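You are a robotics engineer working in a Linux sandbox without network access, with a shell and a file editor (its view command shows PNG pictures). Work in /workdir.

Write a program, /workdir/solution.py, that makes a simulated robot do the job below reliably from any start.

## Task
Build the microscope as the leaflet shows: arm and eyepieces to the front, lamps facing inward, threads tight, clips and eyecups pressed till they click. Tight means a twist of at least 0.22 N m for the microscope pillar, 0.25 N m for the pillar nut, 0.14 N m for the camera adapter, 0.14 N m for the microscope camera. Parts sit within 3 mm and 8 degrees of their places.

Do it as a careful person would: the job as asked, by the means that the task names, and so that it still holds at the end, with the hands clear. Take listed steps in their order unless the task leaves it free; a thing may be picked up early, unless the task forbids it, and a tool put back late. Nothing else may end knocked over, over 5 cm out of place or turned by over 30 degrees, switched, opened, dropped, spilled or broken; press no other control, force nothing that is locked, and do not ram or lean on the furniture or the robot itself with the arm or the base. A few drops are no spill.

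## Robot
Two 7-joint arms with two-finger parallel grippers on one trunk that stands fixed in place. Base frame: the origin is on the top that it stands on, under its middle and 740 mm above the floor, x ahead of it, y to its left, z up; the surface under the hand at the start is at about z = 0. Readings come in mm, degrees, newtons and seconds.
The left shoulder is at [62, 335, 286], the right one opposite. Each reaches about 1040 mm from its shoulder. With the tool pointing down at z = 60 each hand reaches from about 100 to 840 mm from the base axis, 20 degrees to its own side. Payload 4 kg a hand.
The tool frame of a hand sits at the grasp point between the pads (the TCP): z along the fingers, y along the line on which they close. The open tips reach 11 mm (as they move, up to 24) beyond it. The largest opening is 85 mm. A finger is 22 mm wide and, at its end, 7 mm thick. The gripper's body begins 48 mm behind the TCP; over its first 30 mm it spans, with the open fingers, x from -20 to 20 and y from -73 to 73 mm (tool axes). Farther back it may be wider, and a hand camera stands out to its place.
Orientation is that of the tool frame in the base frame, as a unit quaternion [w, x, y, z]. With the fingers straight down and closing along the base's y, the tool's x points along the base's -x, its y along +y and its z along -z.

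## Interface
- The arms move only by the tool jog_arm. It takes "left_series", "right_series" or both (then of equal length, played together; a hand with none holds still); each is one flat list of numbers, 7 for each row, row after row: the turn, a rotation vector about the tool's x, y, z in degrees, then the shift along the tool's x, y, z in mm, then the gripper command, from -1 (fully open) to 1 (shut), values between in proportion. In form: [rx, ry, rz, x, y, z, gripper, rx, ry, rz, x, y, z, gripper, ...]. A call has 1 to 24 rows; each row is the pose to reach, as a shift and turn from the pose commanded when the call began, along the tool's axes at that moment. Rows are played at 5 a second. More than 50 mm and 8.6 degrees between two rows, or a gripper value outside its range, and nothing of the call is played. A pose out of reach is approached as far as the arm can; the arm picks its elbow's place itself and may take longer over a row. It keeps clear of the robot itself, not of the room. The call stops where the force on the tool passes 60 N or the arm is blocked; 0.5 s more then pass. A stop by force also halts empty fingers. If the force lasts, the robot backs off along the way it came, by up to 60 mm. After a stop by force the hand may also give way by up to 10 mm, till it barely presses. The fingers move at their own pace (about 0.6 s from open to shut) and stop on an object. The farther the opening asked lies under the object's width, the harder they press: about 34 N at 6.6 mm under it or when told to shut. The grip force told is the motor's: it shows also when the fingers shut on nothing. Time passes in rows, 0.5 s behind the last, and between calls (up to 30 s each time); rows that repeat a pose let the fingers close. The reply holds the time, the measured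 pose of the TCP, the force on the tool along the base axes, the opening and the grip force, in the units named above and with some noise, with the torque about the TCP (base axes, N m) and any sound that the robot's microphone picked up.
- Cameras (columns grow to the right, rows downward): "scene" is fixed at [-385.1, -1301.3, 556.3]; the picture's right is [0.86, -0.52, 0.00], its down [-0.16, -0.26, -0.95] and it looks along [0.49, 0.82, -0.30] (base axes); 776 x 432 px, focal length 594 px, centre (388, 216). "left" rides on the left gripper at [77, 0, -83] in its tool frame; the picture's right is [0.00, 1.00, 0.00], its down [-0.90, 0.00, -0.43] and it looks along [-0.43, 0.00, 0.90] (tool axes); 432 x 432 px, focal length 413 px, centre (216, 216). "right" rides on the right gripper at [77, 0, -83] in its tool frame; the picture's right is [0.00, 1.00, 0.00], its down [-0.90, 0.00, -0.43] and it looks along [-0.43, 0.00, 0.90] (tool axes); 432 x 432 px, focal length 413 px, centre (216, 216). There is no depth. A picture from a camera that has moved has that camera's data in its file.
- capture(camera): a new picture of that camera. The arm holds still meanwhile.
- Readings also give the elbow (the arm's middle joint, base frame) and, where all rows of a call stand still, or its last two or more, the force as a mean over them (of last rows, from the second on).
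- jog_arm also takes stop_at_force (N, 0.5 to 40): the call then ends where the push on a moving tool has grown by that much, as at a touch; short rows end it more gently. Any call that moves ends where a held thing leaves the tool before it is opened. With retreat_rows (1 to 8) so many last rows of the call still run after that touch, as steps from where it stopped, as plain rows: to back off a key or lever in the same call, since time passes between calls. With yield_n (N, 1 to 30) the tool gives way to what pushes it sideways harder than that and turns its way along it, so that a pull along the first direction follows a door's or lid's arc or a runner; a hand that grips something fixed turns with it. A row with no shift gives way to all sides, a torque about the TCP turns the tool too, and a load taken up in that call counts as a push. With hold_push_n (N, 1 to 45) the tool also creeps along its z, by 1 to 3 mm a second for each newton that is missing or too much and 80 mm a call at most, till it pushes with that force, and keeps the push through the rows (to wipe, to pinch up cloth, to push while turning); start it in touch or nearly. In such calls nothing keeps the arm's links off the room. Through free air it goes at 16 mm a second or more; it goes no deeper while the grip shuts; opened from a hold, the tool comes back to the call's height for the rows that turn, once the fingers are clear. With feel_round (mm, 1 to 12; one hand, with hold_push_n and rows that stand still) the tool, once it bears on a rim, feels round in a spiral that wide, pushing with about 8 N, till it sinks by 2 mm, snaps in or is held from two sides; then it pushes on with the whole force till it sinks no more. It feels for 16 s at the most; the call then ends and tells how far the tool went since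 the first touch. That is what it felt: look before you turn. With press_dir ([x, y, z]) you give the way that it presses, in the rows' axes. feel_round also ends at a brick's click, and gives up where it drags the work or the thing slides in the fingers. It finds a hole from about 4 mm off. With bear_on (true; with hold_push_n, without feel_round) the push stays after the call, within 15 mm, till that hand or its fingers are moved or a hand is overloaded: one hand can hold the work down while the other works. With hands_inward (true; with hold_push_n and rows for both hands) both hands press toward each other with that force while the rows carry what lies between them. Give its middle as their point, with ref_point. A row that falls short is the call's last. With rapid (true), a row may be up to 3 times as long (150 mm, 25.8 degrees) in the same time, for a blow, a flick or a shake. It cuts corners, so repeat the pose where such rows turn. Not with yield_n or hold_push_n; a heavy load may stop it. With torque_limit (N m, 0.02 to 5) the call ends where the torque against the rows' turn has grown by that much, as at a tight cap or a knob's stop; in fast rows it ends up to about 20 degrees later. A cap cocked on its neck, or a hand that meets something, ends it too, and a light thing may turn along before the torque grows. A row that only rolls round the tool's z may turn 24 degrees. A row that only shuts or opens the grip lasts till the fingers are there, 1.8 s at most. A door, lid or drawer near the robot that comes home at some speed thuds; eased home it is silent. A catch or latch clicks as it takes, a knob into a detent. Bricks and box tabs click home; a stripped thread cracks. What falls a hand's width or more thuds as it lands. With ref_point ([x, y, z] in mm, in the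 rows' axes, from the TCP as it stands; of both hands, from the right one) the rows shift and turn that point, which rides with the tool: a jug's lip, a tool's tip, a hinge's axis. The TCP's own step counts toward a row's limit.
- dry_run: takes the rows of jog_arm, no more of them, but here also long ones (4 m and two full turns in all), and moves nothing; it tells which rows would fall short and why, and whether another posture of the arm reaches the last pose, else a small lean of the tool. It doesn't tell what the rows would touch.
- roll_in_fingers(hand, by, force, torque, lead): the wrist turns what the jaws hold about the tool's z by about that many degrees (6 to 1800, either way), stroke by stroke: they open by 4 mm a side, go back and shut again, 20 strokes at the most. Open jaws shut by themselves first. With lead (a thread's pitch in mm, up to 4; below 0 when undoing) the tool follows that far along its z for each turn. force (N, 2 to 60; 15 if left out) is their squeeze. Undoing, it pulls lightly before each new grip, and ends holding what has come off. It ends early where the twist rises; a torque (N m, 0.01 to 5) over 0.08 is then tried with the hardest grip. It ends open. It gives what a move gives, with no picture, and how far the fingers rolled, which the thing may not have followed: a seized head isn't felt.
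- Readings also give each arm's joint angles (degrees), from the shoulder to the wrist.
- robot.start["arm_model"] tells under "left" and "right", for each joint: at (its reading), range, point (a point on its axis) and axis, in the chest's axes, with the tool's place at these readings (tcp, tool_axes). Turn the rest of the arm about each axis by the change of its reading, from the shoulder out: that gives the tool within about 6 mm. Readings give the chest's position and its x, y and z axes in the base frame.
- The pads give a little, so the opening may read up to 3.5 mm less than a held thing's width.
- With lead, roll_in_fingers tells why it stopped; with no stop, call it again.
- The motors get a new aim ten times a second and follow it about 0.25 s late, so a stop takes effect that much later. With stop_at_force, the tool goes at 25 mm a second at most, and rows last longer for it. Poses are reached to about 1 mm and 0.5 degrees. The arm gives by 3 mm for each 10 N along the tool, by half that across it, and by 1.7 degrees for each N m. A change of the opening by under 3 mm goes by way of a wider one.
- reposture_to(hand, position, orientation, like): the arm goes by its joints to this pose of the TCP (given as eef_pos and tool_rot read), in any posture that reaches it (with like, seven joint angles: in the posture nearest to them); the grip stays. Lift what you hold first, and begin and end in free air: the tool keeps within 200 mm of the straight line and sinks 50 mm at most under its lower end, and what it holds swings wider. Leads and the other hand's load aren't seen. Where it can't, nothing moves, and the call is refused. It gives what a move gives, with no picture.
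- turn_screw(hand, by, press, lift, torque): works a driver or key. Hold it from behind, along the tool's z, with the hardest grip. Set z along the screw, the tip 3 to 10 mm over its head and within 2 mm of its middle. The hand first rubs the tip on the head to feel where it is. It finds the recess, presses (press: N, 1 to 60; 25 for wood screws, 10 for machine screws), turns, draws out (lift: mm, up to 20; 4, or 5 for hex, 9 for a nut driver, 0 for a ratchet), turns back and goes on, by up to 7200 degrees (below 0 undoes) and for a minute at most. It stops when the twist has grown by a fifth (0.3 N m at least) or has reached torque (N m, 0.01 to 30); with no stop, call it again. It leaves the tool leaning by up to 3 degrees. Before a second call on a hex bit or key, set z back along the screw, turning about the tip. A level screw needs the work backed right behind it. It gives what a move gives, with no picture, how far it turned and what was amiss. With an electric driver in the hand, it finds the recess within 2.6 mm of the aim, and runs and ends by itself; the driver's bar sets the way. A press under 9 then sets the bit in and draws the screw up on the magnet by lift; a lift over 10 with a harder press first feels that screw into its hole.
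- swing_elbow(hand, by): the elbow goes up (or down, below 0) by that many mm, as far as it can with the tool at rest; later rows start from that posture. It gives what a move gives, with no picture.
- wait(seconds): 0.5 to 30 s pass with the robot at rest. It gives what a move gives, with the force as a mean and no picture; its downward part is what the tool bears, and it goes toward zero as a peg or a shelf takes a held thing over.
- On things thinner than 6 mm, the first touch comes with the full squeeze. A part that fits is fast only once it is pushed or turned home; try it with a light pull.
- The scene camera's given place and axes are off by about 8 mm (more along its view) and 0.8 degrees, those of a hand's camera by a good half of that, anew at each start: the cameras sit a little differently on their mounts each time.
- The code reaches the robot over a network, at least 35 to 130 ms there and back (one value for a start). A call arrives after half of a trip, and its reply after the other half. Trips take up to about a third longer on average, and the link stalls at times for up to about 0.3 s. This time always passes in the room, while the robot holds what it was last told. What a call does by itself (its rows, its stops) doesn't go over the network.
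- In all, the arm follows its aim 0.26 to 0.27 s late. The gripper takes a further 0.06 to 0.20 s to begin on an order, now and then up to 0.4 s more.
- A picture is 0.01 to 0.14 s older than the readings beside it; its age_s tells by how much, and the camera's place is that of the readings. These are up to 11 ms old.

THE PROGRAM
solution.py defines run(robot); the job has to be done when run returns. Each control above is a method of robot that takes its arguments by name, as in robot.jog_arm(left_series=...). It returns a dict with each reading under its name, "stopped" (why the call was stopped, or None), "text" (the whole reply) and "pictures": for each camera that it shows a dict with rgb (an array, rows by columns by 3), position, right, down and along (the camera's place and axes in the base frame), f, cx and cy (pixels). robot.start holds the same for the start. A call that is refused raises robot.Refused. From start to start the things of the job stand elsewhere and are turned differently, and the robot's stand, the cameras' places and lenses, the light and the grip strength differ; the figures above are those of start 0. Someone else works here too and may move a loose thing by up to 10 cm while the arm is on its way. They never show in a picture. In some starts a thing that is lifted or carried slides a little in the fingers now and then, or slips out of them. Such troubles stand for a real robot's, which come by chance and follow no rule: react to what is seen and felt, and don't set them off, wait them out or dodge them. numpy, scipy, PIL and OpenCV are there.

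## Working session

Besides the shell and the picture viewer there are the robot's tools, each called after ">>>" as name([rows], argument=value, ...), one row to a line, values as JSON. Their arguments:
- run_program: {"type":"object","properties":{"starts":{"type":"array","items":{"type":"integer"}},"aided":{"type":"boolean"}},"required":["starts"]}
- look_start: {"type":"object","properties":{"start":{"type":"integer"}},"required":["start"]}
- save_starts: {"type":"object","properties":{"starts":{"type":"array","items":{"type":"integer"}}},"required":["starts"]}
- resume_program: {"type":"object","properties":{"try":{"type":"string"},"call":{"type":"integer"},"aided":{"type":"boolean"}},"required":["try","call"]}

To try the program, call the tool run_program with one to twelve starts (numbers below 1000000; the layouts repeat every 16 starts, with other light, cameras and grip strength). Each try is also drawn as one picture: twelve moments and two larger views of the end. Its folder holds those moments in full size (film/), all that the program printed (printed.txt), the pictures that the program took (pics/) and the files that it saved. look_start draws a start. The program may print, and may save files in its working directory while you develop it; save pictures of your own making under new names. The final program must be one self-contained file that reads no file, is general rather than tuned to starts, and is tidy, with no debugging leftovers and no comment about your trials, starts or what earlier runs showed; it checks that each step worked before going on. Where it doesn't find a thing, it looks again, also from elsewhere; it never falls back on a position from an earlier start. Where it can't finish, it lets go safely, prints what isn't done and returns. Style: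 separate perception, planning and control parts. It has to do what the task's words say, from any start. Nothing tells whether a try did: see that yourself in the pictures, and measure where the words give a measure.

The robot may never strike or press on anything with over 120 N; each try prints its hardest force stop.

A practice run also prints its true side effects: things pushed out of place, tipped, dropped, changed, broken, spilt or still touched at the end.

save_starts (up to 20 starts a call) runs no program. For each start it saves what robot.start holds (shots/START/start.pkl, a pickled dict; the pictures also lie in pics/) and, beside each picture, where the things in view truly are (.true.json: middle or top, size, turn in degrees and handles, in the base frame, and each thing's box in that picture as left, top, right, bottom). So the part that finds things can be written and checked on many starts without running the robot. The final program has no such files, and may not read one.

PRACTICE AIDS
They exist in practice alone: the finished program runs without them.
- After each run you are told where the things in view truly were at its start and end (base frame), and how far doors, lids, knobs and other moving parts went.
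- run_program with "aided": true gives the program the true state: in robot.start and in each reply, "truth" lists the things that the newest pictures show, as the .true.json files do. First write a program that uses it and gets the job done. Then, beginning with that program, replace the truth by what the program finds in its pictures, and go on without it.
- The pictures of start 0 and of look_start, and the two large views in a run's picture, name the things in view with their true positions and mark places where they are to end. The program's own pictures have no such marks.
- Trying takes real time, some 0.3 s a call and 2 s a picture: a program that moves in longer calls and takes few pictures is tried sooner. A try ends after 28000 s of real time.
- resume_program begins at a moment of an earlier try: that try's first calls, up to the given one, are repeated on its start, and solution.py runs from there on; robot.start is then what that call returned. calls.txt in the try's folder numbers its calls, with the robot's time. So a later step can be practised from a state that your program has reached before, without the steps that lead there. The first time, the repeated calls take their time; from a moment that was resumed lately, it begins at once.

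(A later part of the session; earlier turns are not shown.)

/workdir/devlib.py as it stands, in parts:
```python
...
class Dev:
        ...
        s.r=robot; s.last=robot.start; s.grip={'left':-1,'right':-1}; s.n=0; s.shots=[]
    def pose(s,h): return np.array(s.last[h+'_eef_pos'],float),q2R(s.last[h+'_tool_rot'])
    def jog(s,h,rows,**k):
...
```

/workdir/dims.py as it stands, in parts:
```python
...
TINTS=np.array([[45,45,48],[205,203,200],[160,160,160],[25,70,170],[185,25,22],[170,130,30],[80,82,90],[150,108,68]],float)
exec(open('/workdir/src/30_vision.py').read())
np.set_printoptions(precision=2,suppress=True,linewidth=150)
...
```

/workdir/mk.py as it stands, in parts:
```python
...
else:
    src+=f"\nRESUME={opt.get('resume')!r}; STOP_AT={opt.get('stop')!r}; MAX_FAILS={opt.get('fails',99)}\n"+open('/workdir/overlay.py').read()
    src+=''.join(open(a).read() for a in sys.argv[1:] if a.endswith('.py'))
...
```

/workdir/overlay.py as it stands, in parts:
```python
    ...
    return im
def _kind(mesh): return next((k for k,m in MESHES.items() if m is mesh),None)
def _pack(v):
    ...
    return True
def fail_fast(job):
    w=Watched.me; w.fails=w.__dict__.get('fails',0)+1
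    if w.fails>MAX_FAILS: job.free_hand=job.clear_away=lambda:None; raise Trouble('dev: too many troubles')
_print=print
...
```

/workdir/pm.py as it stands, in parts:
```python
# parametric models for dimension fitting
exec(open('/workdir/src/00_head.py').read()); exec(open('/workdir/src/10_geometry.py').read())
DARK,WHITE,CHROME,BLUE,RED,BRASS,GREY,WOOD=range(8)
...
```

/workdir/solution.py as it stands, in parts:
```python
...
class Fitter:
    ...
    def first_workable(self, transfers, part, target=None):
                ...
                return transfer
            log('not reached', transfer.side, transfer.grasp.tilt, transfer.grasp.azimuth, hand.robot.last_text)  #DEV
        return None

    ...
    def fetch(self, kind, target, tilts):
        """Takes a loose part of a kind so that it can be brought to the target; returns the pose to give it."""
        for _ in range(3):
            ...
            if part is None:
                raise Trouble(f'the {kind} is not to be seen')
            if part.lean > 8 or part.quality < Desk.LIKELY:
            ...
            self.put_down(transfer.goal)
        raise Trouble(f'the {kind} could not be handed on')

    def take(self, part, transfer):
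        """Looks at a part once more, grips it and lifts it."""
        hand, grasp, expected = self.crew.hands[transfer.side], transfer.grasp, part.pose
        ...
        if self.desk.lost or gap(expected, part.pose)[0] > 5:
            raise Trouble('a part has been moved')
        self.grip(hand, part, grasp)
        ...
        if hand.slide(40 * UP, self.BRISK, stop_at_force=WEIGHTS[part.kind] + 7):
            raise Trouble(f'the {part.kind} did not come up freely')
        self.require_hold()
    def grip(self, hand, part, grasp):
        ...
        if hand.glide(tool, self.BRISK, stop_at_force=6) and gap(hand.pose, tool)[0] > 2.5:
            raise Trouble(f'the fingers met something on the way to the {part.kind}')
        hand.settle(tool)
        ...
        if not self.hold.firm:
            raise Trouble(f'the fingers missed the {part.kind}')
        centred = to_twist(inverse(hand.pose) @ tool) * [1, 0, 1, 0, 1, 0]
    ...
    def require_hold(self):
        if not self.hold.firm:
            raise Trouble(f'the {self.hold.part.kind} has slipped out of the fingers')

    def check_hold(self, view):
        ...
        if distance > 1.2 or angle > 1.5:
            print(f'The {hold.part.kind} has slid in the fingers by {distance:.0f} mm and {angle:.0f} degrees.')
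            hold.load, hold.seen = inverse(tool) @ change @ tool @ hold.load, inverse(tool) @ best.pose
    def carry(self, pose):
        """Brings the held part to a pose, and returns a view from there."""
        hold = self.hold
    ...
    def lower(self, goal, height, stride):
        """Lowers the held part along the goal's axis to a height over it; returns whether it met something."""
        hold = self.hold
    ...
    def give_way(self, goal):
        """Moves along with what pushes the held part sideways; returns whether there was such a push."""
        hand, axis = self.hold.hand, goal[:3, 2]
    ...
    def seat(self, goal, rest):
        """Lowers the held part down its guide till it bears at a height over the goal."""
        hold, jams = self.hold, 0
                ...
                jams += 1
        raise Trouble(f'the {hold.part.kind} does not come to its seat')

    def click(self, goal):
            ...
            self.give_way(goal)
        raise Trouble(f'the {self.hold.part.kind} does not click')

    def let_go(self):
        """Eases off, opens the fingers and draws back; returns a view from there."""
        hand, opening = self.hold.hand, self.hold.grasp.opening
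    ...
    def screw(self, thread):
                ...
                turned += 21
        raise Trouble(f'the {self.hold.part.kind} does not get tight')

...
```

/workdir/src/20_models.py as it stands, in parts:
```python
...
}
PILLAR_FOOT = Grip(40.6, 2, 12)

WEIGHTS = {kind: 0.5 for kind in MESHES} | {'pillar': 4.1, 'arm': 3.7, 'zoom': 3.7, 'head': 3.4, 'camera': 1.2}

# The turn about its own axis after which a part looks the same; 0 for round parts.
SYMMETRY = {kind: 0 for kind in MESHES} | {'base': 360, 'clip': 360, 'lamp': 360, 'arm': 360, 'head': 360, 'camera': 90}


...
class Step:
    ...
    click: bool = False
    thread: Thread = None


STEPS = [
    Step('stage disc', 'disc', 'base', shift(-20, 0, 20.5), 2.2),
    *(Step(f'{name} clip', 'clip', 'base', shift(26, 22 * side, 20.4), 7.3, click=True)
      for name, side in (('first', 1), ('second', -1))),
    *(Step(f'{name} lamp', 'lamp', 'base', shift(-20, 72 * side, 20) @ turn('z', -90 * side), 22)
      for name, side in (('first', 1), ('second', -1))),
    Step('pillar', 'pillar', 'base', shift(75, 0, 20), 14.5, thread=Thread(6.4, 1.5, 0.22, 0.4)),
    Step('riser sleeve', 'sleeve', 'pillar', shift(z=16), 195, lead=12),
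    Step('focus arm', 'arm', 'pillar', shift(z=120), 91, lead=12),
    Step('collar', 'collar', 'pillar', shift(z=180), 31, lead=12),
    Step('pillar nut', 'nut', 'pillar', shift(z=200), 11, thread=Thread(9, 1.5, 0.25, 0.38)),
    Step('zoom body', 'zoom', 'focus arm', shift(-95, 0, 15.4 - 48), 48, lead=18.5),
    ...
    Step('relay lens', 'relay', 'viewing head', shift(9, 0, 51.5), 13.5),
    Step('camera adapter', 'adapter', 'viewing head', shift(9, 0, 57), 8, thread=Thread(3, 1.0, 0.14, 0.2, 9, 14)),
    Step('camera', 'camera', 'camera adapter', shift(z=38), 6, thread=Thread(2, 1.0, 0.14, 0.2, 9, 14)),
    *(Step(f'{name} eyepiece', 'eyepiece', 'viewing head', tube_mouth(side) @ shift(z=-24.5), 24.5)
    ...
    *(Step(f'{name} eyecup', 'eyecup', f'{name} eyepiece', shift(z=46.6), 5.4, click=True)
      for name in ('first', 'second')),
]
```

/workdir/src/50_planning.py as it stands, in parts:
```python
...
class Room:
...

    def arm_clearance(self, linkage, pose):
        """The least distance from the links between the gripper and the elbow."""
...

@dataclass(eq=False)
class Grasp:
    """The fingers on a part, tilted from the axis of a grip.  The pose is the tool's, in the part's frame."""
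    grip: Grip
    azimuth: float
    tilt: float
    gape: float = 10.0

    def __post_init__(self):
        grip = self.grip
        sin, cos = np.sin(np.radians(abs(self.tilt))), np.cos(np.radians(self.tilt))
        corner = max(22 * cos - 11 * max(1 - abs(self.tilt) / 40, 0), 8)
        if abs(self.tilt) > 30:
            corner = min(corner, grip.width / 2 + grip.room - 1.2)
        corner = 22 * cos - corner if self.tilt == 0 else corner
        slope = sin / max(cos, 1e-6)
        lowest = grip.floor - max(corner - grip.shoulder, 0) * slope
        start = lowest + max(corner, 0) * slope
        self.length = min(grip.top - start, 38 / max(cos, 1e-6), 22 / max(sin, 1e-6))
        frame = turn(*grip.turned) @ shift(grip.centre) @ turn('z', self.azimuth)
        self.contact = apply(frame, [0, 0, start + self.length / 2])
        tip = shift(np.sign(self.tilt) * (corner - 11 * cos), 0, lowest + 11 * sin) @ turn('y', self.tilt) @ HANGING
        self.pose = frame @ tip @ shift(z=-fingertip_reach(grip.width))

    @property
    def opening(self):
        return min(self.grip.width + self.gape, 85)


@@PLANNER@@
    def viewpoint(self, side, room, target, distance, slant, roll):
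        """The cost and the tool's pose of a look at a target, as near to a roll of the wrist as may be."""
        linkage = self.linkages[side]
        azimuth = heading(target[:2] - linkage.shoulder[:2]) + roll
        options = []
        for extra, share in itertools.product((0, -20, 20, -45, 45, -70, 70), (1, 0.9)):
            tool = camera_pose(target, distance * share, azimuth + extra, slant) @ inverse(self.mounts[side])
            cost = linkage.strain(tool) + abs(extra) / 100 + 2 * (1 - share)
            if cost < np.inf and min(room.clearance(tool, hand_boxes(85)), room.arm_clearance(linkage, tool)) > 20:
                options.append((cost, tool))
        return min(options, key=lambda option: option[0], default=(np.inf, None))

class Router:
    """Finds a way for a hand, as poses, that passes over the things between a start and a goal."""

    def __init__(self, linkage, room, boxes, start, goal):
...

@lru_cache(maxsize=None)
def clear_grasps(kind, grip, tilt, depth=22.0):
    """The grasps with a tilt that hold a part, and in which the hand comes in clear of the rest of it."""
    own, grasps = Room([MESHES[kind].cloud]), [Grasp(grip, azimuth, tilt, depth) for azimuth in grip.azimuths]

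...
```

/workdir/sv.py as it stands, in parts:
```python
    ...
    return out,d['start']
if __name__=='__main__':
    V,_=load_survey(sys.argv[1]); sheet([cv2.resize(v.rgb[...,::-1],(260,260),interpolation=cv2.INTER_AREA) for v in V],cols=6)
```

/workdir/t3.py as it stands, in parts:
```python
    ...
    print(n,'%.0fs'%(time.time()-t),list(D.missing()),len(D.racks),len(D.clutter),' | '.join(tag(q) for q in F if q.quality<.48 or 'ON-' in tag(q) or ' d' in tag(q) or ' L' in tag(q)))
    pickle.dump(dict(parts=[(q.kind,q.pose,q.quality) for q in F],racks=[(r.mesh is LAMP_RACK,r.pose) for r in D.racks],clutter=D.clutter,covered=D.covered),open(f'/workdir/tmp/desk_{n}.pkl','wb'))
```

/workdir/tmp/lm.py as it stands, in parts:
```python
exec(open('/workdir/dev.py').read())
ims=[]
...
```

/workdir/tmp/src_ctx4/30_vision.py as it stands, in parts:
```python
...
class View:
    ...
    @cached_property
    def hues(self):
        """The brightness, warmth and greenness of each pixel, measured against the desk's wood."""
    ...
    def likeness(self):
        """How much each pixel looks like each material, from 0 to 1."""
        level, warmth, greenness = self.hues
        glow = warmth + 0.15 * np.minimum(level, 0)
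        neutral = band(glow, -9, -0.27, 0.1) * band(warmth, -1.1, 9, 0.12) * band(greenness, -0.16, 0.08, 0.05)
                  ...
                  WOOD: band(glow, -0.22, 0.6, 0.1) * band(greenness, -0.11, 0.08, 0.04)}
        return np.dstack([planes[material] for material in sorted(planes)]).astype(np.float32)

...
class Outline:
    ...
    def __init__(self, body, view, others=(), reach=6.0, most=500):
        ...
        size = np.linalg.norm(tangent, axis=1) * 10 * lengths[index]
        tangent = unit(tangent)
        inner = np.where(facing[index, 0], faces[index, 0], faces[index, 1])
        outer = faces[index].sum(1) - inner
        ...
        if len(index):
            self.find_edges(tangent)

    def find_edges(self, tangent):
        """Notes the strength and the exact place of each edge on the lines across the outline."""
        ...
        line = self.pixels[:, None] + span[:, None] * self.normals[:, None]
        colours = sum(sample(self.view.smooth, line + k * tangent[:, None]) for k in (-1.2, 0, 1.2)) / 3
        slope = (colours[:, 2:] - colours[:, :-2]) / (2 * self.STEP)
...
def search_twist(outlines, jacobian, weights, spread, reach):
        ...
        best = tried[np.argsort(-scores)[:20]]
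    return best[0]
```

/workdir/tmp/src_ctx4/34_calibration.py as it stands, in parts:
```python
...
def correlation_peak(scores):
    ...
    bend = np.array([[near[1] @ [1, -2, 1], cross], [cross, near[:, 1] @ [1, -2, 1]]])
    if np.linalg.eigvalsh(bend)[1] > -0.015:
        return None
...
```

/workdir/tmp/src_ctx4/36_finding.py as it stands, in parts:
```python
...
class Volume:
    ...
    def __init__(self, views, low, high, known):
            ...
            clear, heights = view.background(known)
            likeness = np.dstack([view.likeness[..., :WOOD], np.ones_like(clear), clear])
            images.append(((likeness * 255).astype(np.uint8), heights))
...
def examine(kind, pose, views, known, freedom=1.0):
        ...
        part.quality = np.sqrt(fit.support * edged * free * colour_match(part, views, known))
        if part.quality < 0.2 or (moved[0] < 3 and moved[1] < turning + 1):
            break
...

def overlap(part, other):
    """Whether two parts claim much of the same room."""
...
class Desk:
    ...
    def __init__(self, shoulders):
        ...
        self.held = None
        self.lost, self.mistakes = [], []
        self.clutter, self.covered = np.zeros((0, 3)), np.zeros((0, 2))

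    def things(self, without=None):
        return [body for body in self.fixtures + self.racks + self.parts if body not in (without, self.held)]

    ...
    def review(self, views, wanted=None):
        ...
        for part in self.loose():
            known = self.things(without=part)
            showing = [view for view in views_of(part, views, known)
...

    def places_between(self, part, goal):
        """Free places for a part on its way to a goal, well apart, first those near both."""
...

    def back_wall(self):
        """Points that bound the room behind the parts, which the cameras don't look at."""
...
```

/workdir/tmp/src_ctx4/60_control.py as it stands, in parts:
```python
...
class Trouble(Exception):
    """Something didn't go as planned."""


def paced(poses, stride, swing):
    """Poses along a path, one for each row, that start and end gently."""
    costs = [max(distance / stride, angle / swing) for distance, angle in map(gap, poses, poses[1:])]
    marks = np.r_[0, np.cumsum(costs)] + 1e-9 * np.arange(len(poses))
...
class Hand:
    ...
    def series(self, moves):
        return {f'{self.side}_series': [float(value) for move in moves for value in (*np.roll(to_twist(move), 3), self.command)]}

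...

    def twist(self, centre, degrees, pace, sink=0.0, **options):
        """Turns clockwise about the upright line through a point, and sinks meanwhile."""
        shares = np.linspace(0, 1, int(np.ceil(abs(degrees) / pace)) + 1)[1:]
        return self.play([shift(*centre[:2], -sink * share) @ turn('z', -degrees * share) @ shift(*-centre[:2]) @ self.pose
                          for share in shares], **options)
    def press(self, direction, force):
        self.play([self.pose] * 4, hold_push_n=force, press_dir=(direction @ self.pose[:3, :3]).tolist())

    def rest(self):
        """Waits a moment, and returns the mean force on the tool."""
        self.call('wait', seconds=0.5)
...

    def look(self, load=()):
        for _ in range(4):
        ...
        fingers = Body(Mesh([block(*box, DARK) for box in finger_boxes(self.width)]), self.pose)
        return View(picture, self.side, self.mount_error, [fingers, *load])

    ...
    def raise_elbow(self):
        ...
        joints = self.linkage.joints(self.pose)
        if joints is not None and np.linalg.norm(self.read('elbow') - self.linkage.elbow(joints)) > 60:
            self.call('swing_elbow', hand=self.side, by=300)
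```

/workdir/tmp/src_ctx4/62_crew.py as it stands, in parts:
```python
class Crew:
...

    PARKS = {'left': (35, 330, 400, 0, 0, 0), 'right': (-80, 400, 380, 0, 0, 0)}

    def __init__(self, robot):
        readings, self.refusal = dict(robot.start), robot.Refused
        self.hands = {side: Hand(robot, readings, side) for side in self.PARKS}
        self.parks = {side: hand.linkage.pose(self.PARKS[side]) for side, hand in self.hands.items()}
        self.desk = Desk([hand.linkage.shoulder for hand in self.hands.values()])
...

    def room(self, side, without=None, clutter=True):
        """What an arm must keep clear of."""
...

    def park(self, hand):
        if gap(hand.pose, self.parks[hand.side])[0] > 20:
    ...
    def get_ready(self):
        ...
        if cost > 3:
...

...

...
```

```bash
cd /workdir && python3 - <<'E'
p='/workdir/src/50_planning.py'; s=open(p).read()
a=s.index('@dataclass(eq=False)\nclass Grasp:'); b=s.index('    def viewpoint(')
s=s[:a]+'''@dataclass(eq=False)
class Grasp:
    """The fingers on a part, tilted from the axis of a grip; a shallow grasp suits a part that lies on its side.
    The pose is the tool's, in the part's frame."""
    grip: Grip
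    azimuth: float
    tilt: float
    shallow: bool = False

    def __post_init__(self):
        grip = self.grip
        sin, cos = np.sin(np.radians(abs(self.tilt))), np.cos(np.radians(self.tilt))
        self.depth = max(22 * cos - 11 * max(1 - abs(self.tilt) / 40, 0), 8)
        if self.shallow:
            self.depth = min(self.depth, grip.width / 2 + grip.room - 1.2)
        corner, slope = 22 * cos - self.depth, sin / max(cos, 1e-6)
        lowest = grip.floor - max(corner - grip.shoulder, 0) * slope
        start = lowest + max(corner, 0) * slope
        self.length = min(grip.top - start, 38 / max(cos, 1e-6), 22 / max(sin, 1e-6))
        frame = turn(*grip.turned) @ shift(grip.centre) @ turn('z', self.azimuth)
        self.contact = apply(frame, [0, 0, start + self.length / 2])
        tip = shift(np.sign(self.tilt) * (corner - 11 * cos), 0, lowest + 11 * sin) @ turn('y', self.tilt) @ HANGING
        self.pose = frame @ tip @ shift(z=-fingertip_reach(grip.width))

    def opening(self, gape=10):
        return min(self.grip.width + gape, 85)

    def fits(self, own):
        """Whether the fingers hold the part, and the hand comes in clear of the rest of it."""
        return (self.length > 2.5 and own.clearance(self.pose, hand_boxes(self.grip.width), desk=False) > -1.5
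                and own.clearance(self.pose, swept_back(hand_boxes(self.opening()), STAND_OFF), desk=False) > 0.4)


@lru_cache(maxsize=4)
class GraspSet:
    """The grasps that some grips allow on a kind of part.  Those of one family differ by a turn
    after which the part looks the same, so that it may be taken with one and left with another."""

    def __init__(self, kind, grips):
        own, families, drawbacks = Room([MESHES[kind].cloud]), [], []
        for (rank, grip), tilt, shallow in itertools.product(enumerate(grips), TILTS, (False, True)):
            if shallow and (abs(tilt) < 30 or Grasp(grip, 0, tilt).depth == Grasp(grip, 0, tilt, True).depth):
                continue
            grasps = [Grasp(grip, azimuth, tilt, shallow) for azimuth in grip.azimuths]
            for family in [[grasp] for grasp in grasps] if SYMMETRY[kind] == 360 else [grasps]:
                if family[0].fits(own):
                    families.append(family)
                    drawbacks.append(min(rank, 2) * 0.75 + 2 * ramp(family[0].length, min(grip.top - grip.floor, 10), 2.5))
        self.kind, self.drawbacks = kind, np.array(drawbacks)
        self.grasps = [grasp for family in families for grasp in family]
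        self.bounds = np.cumsum([0, *map(len, families)])
        self.poses = np.array([grasp.pose for grasp in self.grasps])
        self.levers = np.array([(MESHES[kind].mass_centre - grasp.contact) / max(grasp.length, 8) for grasp in self.grasps])
        boxes = {grip: hand_boxes(grip.width) for grip in grips}
        boxes = np.array([boxes[grasp.grip] for grasp in self.grasps])
        self.middles, self.halves = boxes.mean(3), np.ptp(boxes, axis=3) / 2

    def heights(self, tools):
        """How high each box of the hand is, for the tool's pose in each grasp."""
        rows = tools[:, None, 2]
        return rows[..., 3] + (self.middles * rows[..., :3] - self.halves * np.abs(rows[..., :3])).sum(2)


@dataclass
class Station:
    """A part's pose where it is taken or left, the way by which it leaves or comes, the height of
    the surface under it, and the cost of using that place.  A thread is worked along its axis."""
    pose: np.ndarray
    way: np.ndarray
    floor: float = 0.0
    fee: float = 0.0
    threaded: bool = False
    part: Part = None


def station_of(part, way=40 * UP):
    return Station(part.pose, way, min(part.cloud[:, 2].min(), 20), part=part)


@dataclass
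class Berth:
    """A hand at a station: its grasp, and how wide the fingers may open there."""
    station: Station
    grasp: Grasp
    opening: float

    @property
    def tool(self):
        return self.station.pose @ self.grasp.pose


@dataclass
class Transfer:
    """How a hand takes a part and where it leaves it."""
    side: str
    start: Berth
    end: Berth
    cost: float

    @property
    def goal(self):
        return self.end.tool @ inverse(self.start.grasp.pose)


class Site:
    """What each grasp costs at a station, for each hand.  The costs are guessed
    from the arms' reach, and checked against the things round about on demand."""

    GUESS = 0.7

    def __init__(self, planner, grasps, station, rooms):
        self.planner, self.grasps, self.station, self.rooms = planner, grasps, station, rooms
        self.tools = tools = station.pose @ grasps.poses
        heights = grasps.heights(tools) - station.floor
        lean = np.degrees(np.arccos(np.clip(-tools[:, :3, 2] @ unit(station.way), -1, 1)))
        torque = (np.cross(grasps.levers @ station.pose[:3, :3].T, WEIGHTS[grasps.kind] * UP) * tools[:, :3, 1]).sum(1)
        shared = self.GUESS + lean / 60 + 2 * ramp(np.abs(torque) / (0.27 * planner.strength), 0.2, 0.9)
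        usable = (heights[:, :2].min(1) > 0.5) & (heights[:, 2:].min(1) > 2.5) & (lean < (1 if station.threaded else 100))
        self.costs = np.full((len(SIDES), len(tools)), np.inf)
        for costs, side in zip(self.costs, SIDES):
            strains = [planner.linkages[side].strain(poses) for poses in self.stages(tools[usable])]
            costs[usable] = shared[usable] + np.max(strains, axis=0)
        for side, tool, penalty in planner.shunned:
            alike = (tools[:, :3, :3] * tool[:3, :3]).sum((1, 2)) > 2.85
            self.costs[SIDES.index(side), alike & (np.linalg.norm(tools[:, :3, 3] - tool[:3, 3], axis=1) < 12)] += penalty
        self.openings = np.zeros(self.costs.shape)
        self.table = np.minimum.reduceat(self.costs, grasps.bounds[:-1], axis=1)

    def stages(self, tool):
        return tool, tool @ shift(z=-STAND_OFF), shift(*self.station.way) @ tool

    @cached_property
    def surroundings(self):
        return [self.rooms[side].around(self.station.pose) for side in SIDES]

    def berth(self, hand, family):
        """The best berth of a family, after as many checks as it takes to know it."""
        first, last = self.grasps.bounds[family:family + 2]
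        while True:
            best = first + self.costs[hand, first:last].argmin()
            self.table[hand, family] = self.costs[hand, best]
            if self.openings[hand, best] or self.costs[hand, best] == np.inf:
                return Berth(self.station, self.grasps.grasps[best], self.openings[hand, best])
            cost, self.openings[hand, best] = self.check(hand, self.grasps.grasps[best], self.tools[best])
            self.costs[hand, best] += cost - self.GUESS

    def check(self, hand, grasp, tool):
        """The cost of the tight spots as the hand comes in open and moves the part along its way, and the opening."""
        room, way, shut = self.surroundings[hand], self.station.way, hand_boxes(grasp.grip.width)
        for gape, cost in ((10, 0.0), (6, 1.0)):
            opened = hand_boxes(grasp.opening(gape))
            tips = room.clearance(tool, np.vstack([opened[:2], shut[:2]]))
            rest = room.clearance(tool, swept_back(opened[2:], STAND_OFF)) if tips > -2 else -9
            if min(tips - 0.5, rest - 2.5) > 0 or min(tips - 0.5, rest - 2.5) < -2:
                break
        for share in np.linspace(0, 1, int(np.linalg.norm(way) // 30) + 2)[1:]:
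            rest = min(rest, room.clearance(shift(*way * share) @ tool, shut[2:])) if rest > 2.5 else 0
        linkage = self.planner.linkages[SIDES[hand]]
        links = min(room.arm_clearance(linkage, pose) for pose in self.stages(tool)) if rest > 2.5 and tips > 0.5 else 0
        cost += 2 * ramp(rest, 16, 2.5) + ramp(tips, 6, 0) / 2 + ramp(links, 60, 10)
        return cost if links > 10 else np.inf, grasp.opening(gape)


def cheapest_chain(sources, stops, targets, drawbacks):
    """The cost and the legs of the best way from a source to a target, by up to three stops, as the
    sites' tables have it.  A leg holds the site it starts from, the one it ends at, a hand and a family."""
    ends, best = stops + targets, (np.inf, [])
    tables, fees = np.array([site.table.ravel() for site in ends]), np.array([site.station.fee for site in ends])
    leaving, chains = np.array([site.table.ravel() + site.station.fee for site in sources]), [[] for _ in sources]
    for starts in [sources, *[stops] * 3 * bool(stops)]:
        origins = leaving.argmin(0)
        arriving = leaving.min(0) + np.tile(drawbacks, len(SIDES)) + tables
        costs = arriving.min(1) + fees
        chains = [chains[origins[column]] + [(starts[origins[column]], end, *divmod(column, len(drawbacks)))]
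                  for end, column in zip(ends, arriving.argmin(1))]
        last = len(stops) + costs[len(stops):].argmin()
        best = min(best, (costs[last], chains[last]), key=lambda entry: entry[0])
        leaving = (costs[:, None] + tables)[:len(stops)]
        if leaving.min(initial=np.inf) + tables[len(stops):].min() >= best[0]:
            break
    return best


class Planner:
    """Chooses grasps, and places to look from."""

    DEAREST = 32.0

    def __init__(self, linkages, mounts):
        self.linkages, self.mounts = linkages, mounts
        self.strength = 17.0
        self.shunned = []       # a hand, a pose of its tool that has given trouble, and the cost of trying it again

    def transfer(self, kind, sources, stops, targets, rooms, held=None):
        """The first transfer on the best way for a part from one of the sources to one of the targets, if need be by
        stops where it is put down and taken anew.  If it is held already, that hand and grasp are given."""
        grasps = GraspSet(kind, GRIPS[kind])
        sources, stops, targets = ([Site(self, grasps, station, rooms) for station in stations]
                                   for stations in (sources, stops, targets))
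        if held:
            self.pin(sources[0], *held)
        while sources and targets:
            cost, legs = cheapest_chain(sources, stops, targets, grasps.drawbacks)
            if cost > self.DEAREST:
                break
            visits = [(site, hand, family) for *sites, hand, family in legs for site in sites]
            if all(self.confirms(*visit) for visit in [visits[0], *visits[:0:-1]]):
                start, end, hand, family = legs[0]
                return Transfer(SIDES[hand], start.berth(hand, family), end.berth(hand, family), cost)
        return None

    @staticmethod
    def confirms(site, hand, family):
        guess = site.table[hand, family]
        site.berth(hand, family)
        return site.table[hand, family] <= guess

    @staticmethod
    def pin(site, side, grasp):
        """Leaves a site no choice but a grasp that a hand has already."""
        hand, index = SIDES.index(side), np.abs(site.grasps.poses - grasp.pose).sum((1, 2)).argmin()
        site.costs[:], site.openings[:] = np.inf, grasp.opening()
        site.costs[hand, index] = 0
        site.table = np.minimum.reduceat(site.costs, site.grasps.bounds[:-1], axis=1)

    def hold(self, station, grip, rooms):
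        """The best way to take hold of a part that stays where it is."""
        site = Site(self, GraspSet(station.part.kind, (grip,)), station, rooms)
        while True:
            costs = site.table + site.grasps.drawbacks
            hand, family = np.unravel_index(costs.argmin(), costs.shape)
            if costs.min() > self.DEAREST:
                return None
            if self.confirms(site, hand, family):
                return Transfer(SIDES[hand], site.berth(hand, family), site.berth(hand, family), costs.min())

'''+s[b:]
s=s[:s.index('\n\n@lru_cache(maxsize=None)\ndef clear_grasps')]
s=s.replace("cost = linkage.strain(tool) + abs","cost = float(linkage.strain(tool)) + abs")
open(p,'w').write(s)
E
tail -5 src/50_planning.py
```

```text
        return poses if all(map(self.clear, poses[::4] + poses)) else None

    def clear(self, pose):
        wanted = min(self.margin, *(room + 0.1 * np.linalg.norm(pose[:3, 3] - end) for end, room in self.ends))
        return self.room.clearance(pose, self.boxes) > wanted and self.room.arm_clearance(self.linkage, pose) > min(wanted, 10)
```

```bash
cd /workdir && cat > src/64_fitter.py <<'E'


@dataclass
class Hold:
    """A part in a hand: the grasp, the part's pose in the tool frame, and how the hand's camera shows it."""
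    hand: Hand
    part: Part
    grasp: Grasp
    opening: float
    load: np.ndarray
    imprint: Imprint = None
    entered: bool = False

    @property
    def body(self):
        return Body(self.part.mesh, self.hand.pose @ self.load)

    @property
    def empty(self):
        return self.hand.width < 2.5

    def tool_for(self, pose):
        return pose @ inverse(self.load)

    def height_over(self, goal):
        return (inverse(goal) @ self.body.pose)[2, 3]


class Carrier:
    """Takes parts, carries them and puts them down."""

    SLOW, BRISK = 1.2, 5.0      # mm for each row, where a touch is and isn't expected

    def __init__(self, crew):
        self.crew, self.desk, self.planner = crew, crew.desk, crew.planner
        self.hold = None
        self.tare = np.zeros(3)

    def failing_berth(self, transfer):
        """The berth of a transfer to which there is no route that the arm can follow, if there is one."""
        hand, start, end = self.crew.hands[transfer.side], transfer.start, transfer.end
        self.crew.park(self.crew.other(hand))
        part, poses = start.station.part, []
        loaded = np.vstack([hand_boxes(start.grasp.grip.width), load_box(part.mesh, inverse(start.grasp.pose))])
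        legs = [(start, hand.pose, start.tool @ shift(z=-STAND_OFF), hand_boxes(85), ()),
                (end, shift(*start.station.way) @ start.tool, shift(*end.station.way) @ end.tool, loaded, [part])]
        for berth, *leg in legs[:1 if start.station is end.station else 2]:
            route = self.crew.route(hand, *leg)
            poses += [*spaced(route, 10), berth.tool] if route else []
            if not route or not hand.reaches(poses):
                log('not reached', transfer.side, berth is start, berth.grasp.tilt, berth.grasp.azimuth, route and hand.robot.last_text)  #DEV
                return berth
        return None

    def workable(self, plan, rooms):
        """The best transfer of a plan that the arm can follow, or None."""
        for _ in range(10):
            transfer = plan(rooms)
            failing = transfer and self.failing_berth(transfer)
            if not failing:
                log_plan(transfer)  #DEV
                return transfer
            self.planner.shunned.append((transfer.side, failing.tool, np.inf))
        return None

    def choose(self, plan, part):
        """A transfer by a plan for a part, or None.  Loose parts that are in the way are moved first."""
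        for _ in range(3):
            transfer = self.workable(plan, self.crew.rooms([part]))
            if transfer or not self.make_room(plan, part):
                break
        return transfer or self.workable(plan, self.crew.rooms([part], clutter=False))

    def make_room(self, plan, part):
        """Moves a loose part that hinders a plan to a free place; returns whether it could."""
        others = [other for other in self.desk.loose() if other is not part]
        ideal = plan(self.crew.rooms([part, *others]))
        if ideal is None:
            return False
        berths = ideal.start, ideal.end
        gaps = {other: min(berth.distance_from(other) for berth in berths) for other in others}
        for other in sorted((other for other in others if gaps[other] < 8), key=gaps.get):
            stops = self.crew.stops(other, other.middle, [apply(berth.tool, [0, 0, z]) for berth in berths for z in (0, -150)])
            transfer = self.workable(partial(self.planner.transfer, other.kind, station_of(other), [], stops),
                                     self.crew.rooms([other]))
            if transfer:
                self.take(transfer)
                self.put_down(transfer.goal)
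                return True
        return False

    def plan_for(self, part, target):
        between_both = [330, np.clip((part.middle[1] + target.pose[1, 3]) / 2, -250, 100)]
        return partial(self.planner.transfer, part.kind, station_of(part), self.crew.stops(part, between_both), [target])

    def easiest(self, kind, target):
        """The loose part of a kind that is brought to the target most easily."""
        def effort(part):
            transfer = self.plan_for(part, target)(self.crew.rooms([part]))
            return transfer.cost if transfer else np.inf

        parts = [part for part in self.desk.loose() if part.kind == kind]
        if not parts:
            raise Trouble(f'the {kind} is not to be seen')
        return min(parts, key=effort) if len(parts) > 1 else parts[0]

    def fetch(self, kind, target):
        """Takes a loose part of a kind so that it can be brought to the target; returns the pose to give it."""
        part = self.easiest(kind, target)
        for _ in range(5):
            if part.lean > 8 or part.quality < Desk.LIKELY:
                part = self.crew.inspect(part)
            transfer = self.choose(self.plan_for(part, target), part)
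            if transfer is None:
                part.quality = 0
                raise Trouble(f'no hand can bring the {kind} to its place')
            self.take(transfer)
            if transfer.end.station is target:
                self.hold.opening = transfer.end.opening
                return transfer.goal
            self.put_down(transfer.goal)
        raise Trouble(f'the {kind} could not be handed on')

    def approach(self, transfer):
        """Brings the open hand before the part that it is to take; returns a view from there."""
        hand = self.crew.hands[transfer.side]
        hand.aim_fingers(85)
        self.crew.travel(hand, transfer.start.tool @ shift(z=-STAND_OFF))
        return hand.look()

    def take(self, transfer):
        """Looks at a part once more, grips it and lifts it."""
        station, part = transfer.start.station, transfer.start.station.part
        view = self.approach(transfer)
        self.desk.review([view], part)
        log('seen', part.kind, to_twist(inverse(station.pose) @ part.pose), part.quality, keep=(part, view))  #DEV
        if self.desk.lost or gap(station.pose, part.pose)[0] > 5:
            raise Trouble('a part has been moved')
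        self.grip(transfer)
        self.note_load()
        if self.hold.hand.slide(station.way, self.BRISK, stop_at_force=WEIGHTS[part.kind] + 7) and not self.hold.empty:
            self.desk.held = None
            raise Trouble(f'the {part.kind} did not come up freely')
        self.require_hold()

    def grip(self, transfer):
        """Comes in from the stand-off, ready to stop at a touch, and shuts the fingers on the part."""
        hand, grasp, part = self.crew.hands[transfer.side], transfer.start.grasp, transfer.start.station.part
        tool = part.pose @ grasp.pose
        before = tool @ shift(z=max(apply(inverse(grasp.pose), part.mesh.cloud)[:, 2].min(), -40) - 29)
        hand.aim_fingers(transfer.start.opening)
        self.hold = Hold(hand, part, grasp, transfer.start.opening, inverse(grasp.pose))
        hand.glide(before, 20)
        hand.settle(before, 0.8)
        self.tare = hand.read('mean force')
        if not hand.glide(tool, self.BRISK, stop_at_force=6):
            hand.settle(tool)
        elif gap(hand.pose, tool)[0] > 3:
            raise Trouble(f'the fingers met something on the way to the {part.kind}')
        self.ease_off(1.5)
        hand.set_opening(0)
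        log('grip', hand.width, hand.read('finger_force'), hand.read('mean force'), to_twist(inverse(tool) @ hand.pose))  #DEV
        if abs(hand.width - grasp.grip.width) > 4:
            raise Trouble(f'the fingers missed the {part.kind}')
        centred = to_twist(inverse(hand.pose) @ tool) * [1, 0, 1, 0, 1, 0]
        self.hold.load = from_twist(centred) @ inverse(grasp.pose)

    def note_load(self):
        """Notes that the gripped part goes with the hand from now on, and how it shows there."""
        hold = self.hold
        view = hold.hand.look()
        self.desk.held = hold.part
        hold.imprint = Imprint(hold.body, view, hold.hand.pose, hold.grasp.contact, near(self.desk.things(), hold.part, 50))
        log('in hand', to_twist(inverse(hold.load) @ hold.imprint.load), hold.imprint.support, keep=(Body(hold.part.mesh, hold.hand.pose @ hold.imprint.load), view))  #DEV

    def require_hold(self):
        if self.hold.empty:
            raise Trouble(f'the {self.hold.part.kind} has slipped out of the fingers')

    def check_hold(self):
        """Looks whether the part has slid in the fingers, and notes its new place there; returns the view."""
        hold = self.hold
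        view, tool, before = hold.hand.look(), hold.hand.pose, hold.imprint
        self.require_hold()
        others = near(self.desk.things(), hold.body, 50)
        share = before.share(view, tool, others)
        log('hold', share, hold.hand.width, keep=(hold.body, view))  #DEV
        if share < 0.3:
            hold.imprint = before.after_slide(view, tool, others)
            distance, angle = gap(*(imprint.load @ shift(*hold.grasp.contact) for imprint in (before, hold.imprint)))
            hold.load = hold.imprint.load @ inverse(before.load) @ hold.load
            log('slid', to_twist(inverse(before.load) @ hold.imprint.load), before.support, hold.imprint.support, keep=(hold.body, view))  #DEV
            print(f'The {hold.part.kind} has slid in the fingers by {distance:.0f} mm and {angle:.0f} degrees.')
            if angle > 12 or hold.imprint.support < min(0.42, 0.85 * before.support):
                raise Trouble(f'the {hold.part.kind} sits badly in the fingers')
        view.own_parts.append(hold.body)
        return view

    def carry(self, pose):
        """Brings the held part to a pose, and returns a view from there."""
        hold = self.hold
        inject_drop(self, pose)  #DEV
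        self.crew.travel(hold.hand, hold.tool_for(pose), load_box(hold.part.mesh, hold.load))
        return self.check_hold()

    def hover(self, pose):
        """Brings the held part exactly to a pose nearby; returns whether it got there without a touch."""
        hand, tool = self.hold.hand, self.hold.tool_for(pose)
        free = not hand.glide(tool, self.BRISK, stop_at_force=5)
        if free:
            hand.settle(tool)
            self.tare = hand.read('mean force')
        self.require_hold()
        return free

    def ease_off(self, push):
        """Draws back along the fingers as far as they press harder than a push."""
        hand = self.hold.hand
        excess = (hand.rest() - self.tare) @ -hand.pose[:3, 2] - push
        if excess > 0.7:
            hand.glide(hand.pose @ shift(z=-0.3 * excess))

    def let_go(self):
        """Eases off, opens the fingers and draws back; returns a view from there."""
        hand = self.hold.hand
        self.ease_off(WEIGHTS[self.hold.part.kind] + 1.5)
        hand.set_opening(max(self.hold.opening, hand.width))
        self.hold = self.desk.held = None
        hand.glide(hand.pose @ shift(z=-STAND_OFF), 20)
        hand.set_opening(85)
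        return hand.look()

    def put_down(self, pose):
        """Lays the held part on the desk."""
        hold = self.hold
        self.carry(shift(z=35) @ pose)
        if self.hover(shift(z=5) @ pose):
            hold.hand.slide(-12 * UP, self.SLOW, stop_at_force=2.5)
        hold.part.pose, hold.opening = pose, hold.grasp.opening()
        view = self.let_go()
        if hold.part.plumb:
            self.desk.review([view], hold.part)
        if hold.part not in self.desk.parts:
            raise Trouble(f'the {hold.part.kind} has not stayed where it was put')

    def set_aside(self):
        """Lets the held part down on a free place till it touches, however it may sit in the fingers."""
        hold, hand = self.hold, self.hold.hand
        hand.slide(25 * unit(UP - hand.pose[:3, 2]), self.BRISK, stop_at_force=10)
        here = Station(hand.pose @ inverse(hold.grasp.pose), UP)
        transfer = self.planner.transfer(hold.part.kind, here, [], self.crew.stops(hold.part, hold.body.middle),
                                         self.crew.rooms(), held=(hand.side, hold.grasp))
        if transfer is None:
            raise Trouble(f'there is no free place for the {hold.part.kind}')
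        load = load_box(hold.part.mesh, hold.load) + [-10, 10]
        height = 25 - min(apply(transfer.end.tool @ hold.load, hold.part.mesh.cloud)[:, 2].min(), 0)
        self.crew.travel(hand, shift(z=height) @ transfer.end.tool, load)
        self.tare = hand.rest()
        hand.slide(-(height + 8) * UP, 2 * self.SLOW, stop_at_force=3)
        hold.part.pose, hold.opening = hold.body.pose, hold.grasp.opening()
        self.desk.forget(hold.part)
        self.let_go()

    def free_hand(self):
        """Ends a hold that a trouble has left.  A part that was carried has to be found anew."""
        hold = self.hold
        if hold is None:
            return
        hold.hand.rest()
        if self.desk.held is None:
            self.planner.shunned.append((hold.hand.side, hold.part.pose @ hold.grasp.pose, 1.5))
            hold.part.quality = 0
            self.let_go()
        elif hold.empty or hold.entered:
            hold.part.pose = hold.body.pose
            self.desk.forget(hold.part)
            self.let_go()
        else:
            self.set_aside()


def spaced(poses, count):
    return [poses[i] for i in np.unique(np.linspace(0, len(poses) - 1, count).astype(int))]


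def ring(radius, count):
    return [(radius * np.cos(angle), radius * np.sin(angle)) for angle in np.arange(count) * 2 * np.pi / count]


class Fitter(Carrier):
    """Sets parts in their places: by feel, with a click, or on a thread."""

    # Where to feel for an opening, round by round, with a new look before each round.
    PROBES = [[(0, 0)], [(0, 0), *ring(1.1, 6)], [(0, 0), *ring(2.2, 12)], [(0, 0), *ring(3.3, 16)]]

    @staticmethod
    def gentleness(goal):
        """A push at a slant turns the head, so it has to be lighter."""
        return 1.0 if goal[2, 2] > 0.9 else 0.6

    def lower(self, goal, height, stride):
        """Lowers the held part along the goal's axis to a height over it; returns whether it met something."""
        hold, share = self.hold, self.gentleness(goal)
        met = hold.hand.slide(goal[:3, 2] * (height - hold.height_over(goal)), stride * share, stop_at_force=3.5 * share)
        self.require_hold()
        log('  lower', height, bool(met), to_twist(inverse(goal) @ hold.body.pose), hold.hand.heard)  #DEV
        return bool(met)

    def lift(self, goal, height):
        self.hold.hand.slide(goal[:3, 2] * (height - self.hold.height_over(goal)), self.BRISK, stop_at_force=15)
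        self.require_hold()

    def give_way(self, goal):
        """Moves along with what pushes the held part sideways; returns whether there was such a push."""
        hand, axis = self.hold.hand, goal[:3, 2]
        force = hand.rest() - self.tare
        sideways = force - axis * (force @ axis)
        log('  force', force @ goal[:3, :3], 'at', to_twist(inverse(goal) @ self.hold.body.pose), hand.heard)  #DEV
        if np.linalg.norm(sideways) < 1.8 * self.gentleness(goal):
            return False
        hand.slide(sideways / hand.STIFFNESS + 0.2 * unit(sideways))
        return True

    def enter(self, goal, step, offsets):
        """Feels for the opening at some offsets from the goal's axis; returns whether the held part is in it."""
        hold, highest = self.hold, step.mouth
        if not self.hover(goal @ shift(z=step.depth + 3)) or (step.lead and self.lower(goal, step.mouth + 3, self.BRISK)):
            return False
        for offset in offsets:
            if not self.hover(goal @ shift(*offset, step.mouth + 3)):
                break
            for _ in range(3):
                met = self.lower(goal, max(step.mouth - 5, step.rest - 2.5), self.SLOW)
                highest = max(highest, hold.height_over(goal))
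                inside = highest - min(2.5, 0.55 * (step.mouth - step.rest))
                if not met or hold.height_over(goal) < inside:
                    hold.entered = True
                    return True
                hold.hand.press(-goal[:3, 2], 5 * self.gentleness(goal))
                if not self.give_way(goal) and hold.height_over(goal) > inside:
                    break
            self.lift(goal, step.mouth + 3)
        return False

    def seat(self, goal, rest):
        """Lowers the held part down its guide till it bears at a height over the goal."""
        hold, jams = self.hold, 0
        while jams < 9:
            self.give_way(goal)
            height = hold.height_over(goal)
            if height < rest - 6:
                break
            near_seat = height < rest + 6
            if self.lower(goal, *((min(height, rest) - 3, self.SLOW) if near_seat else (max(height - 45, rest + 4), self.BRISK))):
                hold.hand.press(-goal[:3, 2], (4 + jams) * self.gentleness(goal))
                if not self.give_way(goal) and hold.height_over(goal) < rest + 2.5:
                    return
                jams += 1
                if jams % 3 == 2:
                    self.check_hold()
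        raise Trouble(f'the {hold.part.kind} does not come to its seat')

    def click(self, goal):
        """Presses the held part ever harder till it clicks.  If nothing is heard, a light pull tells if it is fast."""
        hand = self.hold.hand
        for force in (4, 6, 8, 10, 12, 15, 18):
            if self.crew.has_heard('snap', 'click'):
                return
            hand.press(-goal[:3, 2], force)
            self.give_way(goal)
        if not self.crew.has_heard('snap', 'click'):
            self.ease_off(0)
            fast = hand.slide(2.5 * goal[:3, 2], 0.4, stop_at_force=2)
            hand.press(-goal[:3, 2], 8)
            if not fast:
                raise Trouble(f'the {self.hold.part.kind} does not click')

    def follow_push(self, centre):
        """Shifts the noted centre of a thread toward where the part pushes the hand."""
        centre[:2] += 0.5 * (self.hold.hand.rest() - self.tare)[:2] / self.hold.hand.STIFFNESS

    def regrip(self, centre, back):
        """Opens the fingers, turns back about a thread, and grips the part anew where it stands at a centre."""
        hold, hand = self.hold, self.hold.hand
        self.ease_off(0)
        hand.set_opening(85 if SYMMETRY[hold.part.kind] else hold.opening)
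        if back:
            hand.twist(centre, -back, 12)
        hold.load = inverse(hold.grasp.pose)
        hand.settle(shift(*centre) @ turn('z', heading(hold.body.pose[:3, 0])) @ hold.grasp.pose)
        self.tare = hand.rest()
        hand.set_opening(0)
        self.require_hold()
        self.follow_push(centre)

    def tighten(self, centre, torque, push=0):
        """Turns on in small steps till the twist has reached a torque or grows no more; returns the twist reached."""
        hand, twists = self.hold.hand, [0.0]
        while len(twists) < 18 and twists[-1] < torque:
            self.give_way(np.eye(4))
            hand.twist(centre, np.clip(10 * (torque - twists[-1]), 1, 2.5), 0.7, **({'hold_push_n': push} if push else {}))
            first = hand.read('torque')[2]  #DEV
            twists.append(hand.torque_about(centre))
            log('  tighten', twists[-1], first, hand.read('mean force'), heading(hand.pose[:3, 0]), hand.pose[:3, 3] - centre, hand.heard)  #DEV
            if len(twists) > 7 and max(twists[-4:]) < max(twists[:-4]) + 0.012:
                break
        return max(twists)

    def screw(self, goal, thread):
        """Runs the held part down its thread, slowly where that may end, and tightens it; returns the twist reached."""
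        hand, centre = self.hold.hand, self.hold.body.pose[:3, 3]
        height = self.hold.height_over(goal)
        turns, height = (int(thread.start / thread.pitch), thread.start) if height > thread.start - 2.5 else (0, height)
        turned = 0.0
        while turned < 360 * (thread.start / thread.pitch + 2.5):
            before, room, free = hand.pose, max(90 - hand.roll, 8), 360 * turns - 70 - turned
            stopped = hand.twist(centre, *((min(room, free), 8) if free > 15 else (room, 3)), torque_limit=0.1,
                                 hold_push_n=thread.push)
            turned += wrap(heading(before[:3, 0]) - heading(hand.pose[:3, 0]) - 90) + 90
            log('  stroke', round(turned), bool(stopped), self.hold.height_over(goal), hand.read('ft_force'), hand.read('torque'), hand.pose[:2, 3] - centre[:2], hand.heard)  #DEV
            self.follow_push(centre)
            centre[2] = goal[2, 3] + max(height - turned / 360 * thread.pitch, 0)
            if stopped or hand.roll > 60:
                self.regrip(centre, 90 * round((hand.roll + (0 if stopped else 90)) / 90))
            if stopped:
                reached = self.tighten(centre, thread.wanted, thread.last_push)
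                if 0.08 < reached < thread.needed + 0.03:
                    self.regrip(centre, 90 * round(hand.roll / 90))
                    reached = max(reached, self.tighten(centre, thread.wanted, thread.last_push))
                if reached > 0.08:
                    return reached
                turned += 20
        raise Trouble(f'the {self.hold.part.kind} does not get tight')
E
cat > src/70_job.py <<'E'


# ======================================================================
# The job
# ======================================================================

class Job:
    """Follows the leaflet."""

    ATTEMPTS = 10
    PILLAR_GIVE = 12.0      # degrees that the pillar turns on for each N m

    def __init__(self, robot):
        self.crew = Crew(robot)
        self.desk, self.planner, self.fitter = self.crew.desk, self.crew.planner, Fitter(self.crew)
        self.twists = {}

    def tasks(self):
        """The name of each thing to do, and how to do it."""
        for step in STEPS:
            yield f'fit the {step.name}', partial(self.build, step)
            if step.name == 'pillar':
                yield 'tighten the pillar', self.tighten_pillar
            if step.kind in ('clip', 'arm', 'head'):
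                yield f'straighten the {step.name}', partial(self.straighten, step.name, step.name)
            if step.kind == 'camera' or step is STEPS[-1]:
                yield f'turn the head to the front after the {step.name}', partial(self.straighten, 'viewing head', 'camera')
        yield 'make sure that the pillar and its nut are tight', self.tighten_nut

    def run(self):
        tasks = list(self.tasks())
        try:
            if not resume(self, tasks):  #DEV
              self.crew.get_ready(); self.crew.take_stock()  #DEV
            #PROD self.crew.get_ready()
            #PROD self.crew.take_stock()
            while tasks:
                checkpoint(self, tasks)  #DEV
                self.insist(*tasks[0])
                tasks.pop(0)
        except (Trouble, self.crew.refusal) as trouble:
            print(f'Giving up: {trouble}.')
        self.clear_away()
        undone = [name for name, _ in tasks] + [
            f'get the {step.name} tight' for step in STEPS
            if step.name in self.twists and self.twists[step.name] < step.thread.needed]
        log('twists', self.twists)  #DEV
        print(f'Not done: {", ".join(undone)}.' if undone else 'The microscope is built.')

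    def insist(self, name, task):
        self.planner.shunned.clear()
        for _ in range(self.ATTEMPTS):
            try:
                self.fitter.free_hand()
                return task()
            except (Trouble, self.crew.refusal) as trouble:
                print(f'Trying to {name}: {trouble}.')
                fail_fast(self)  #DEV
        raise Trouble(f'could not {name}')

    def clear_away(self):
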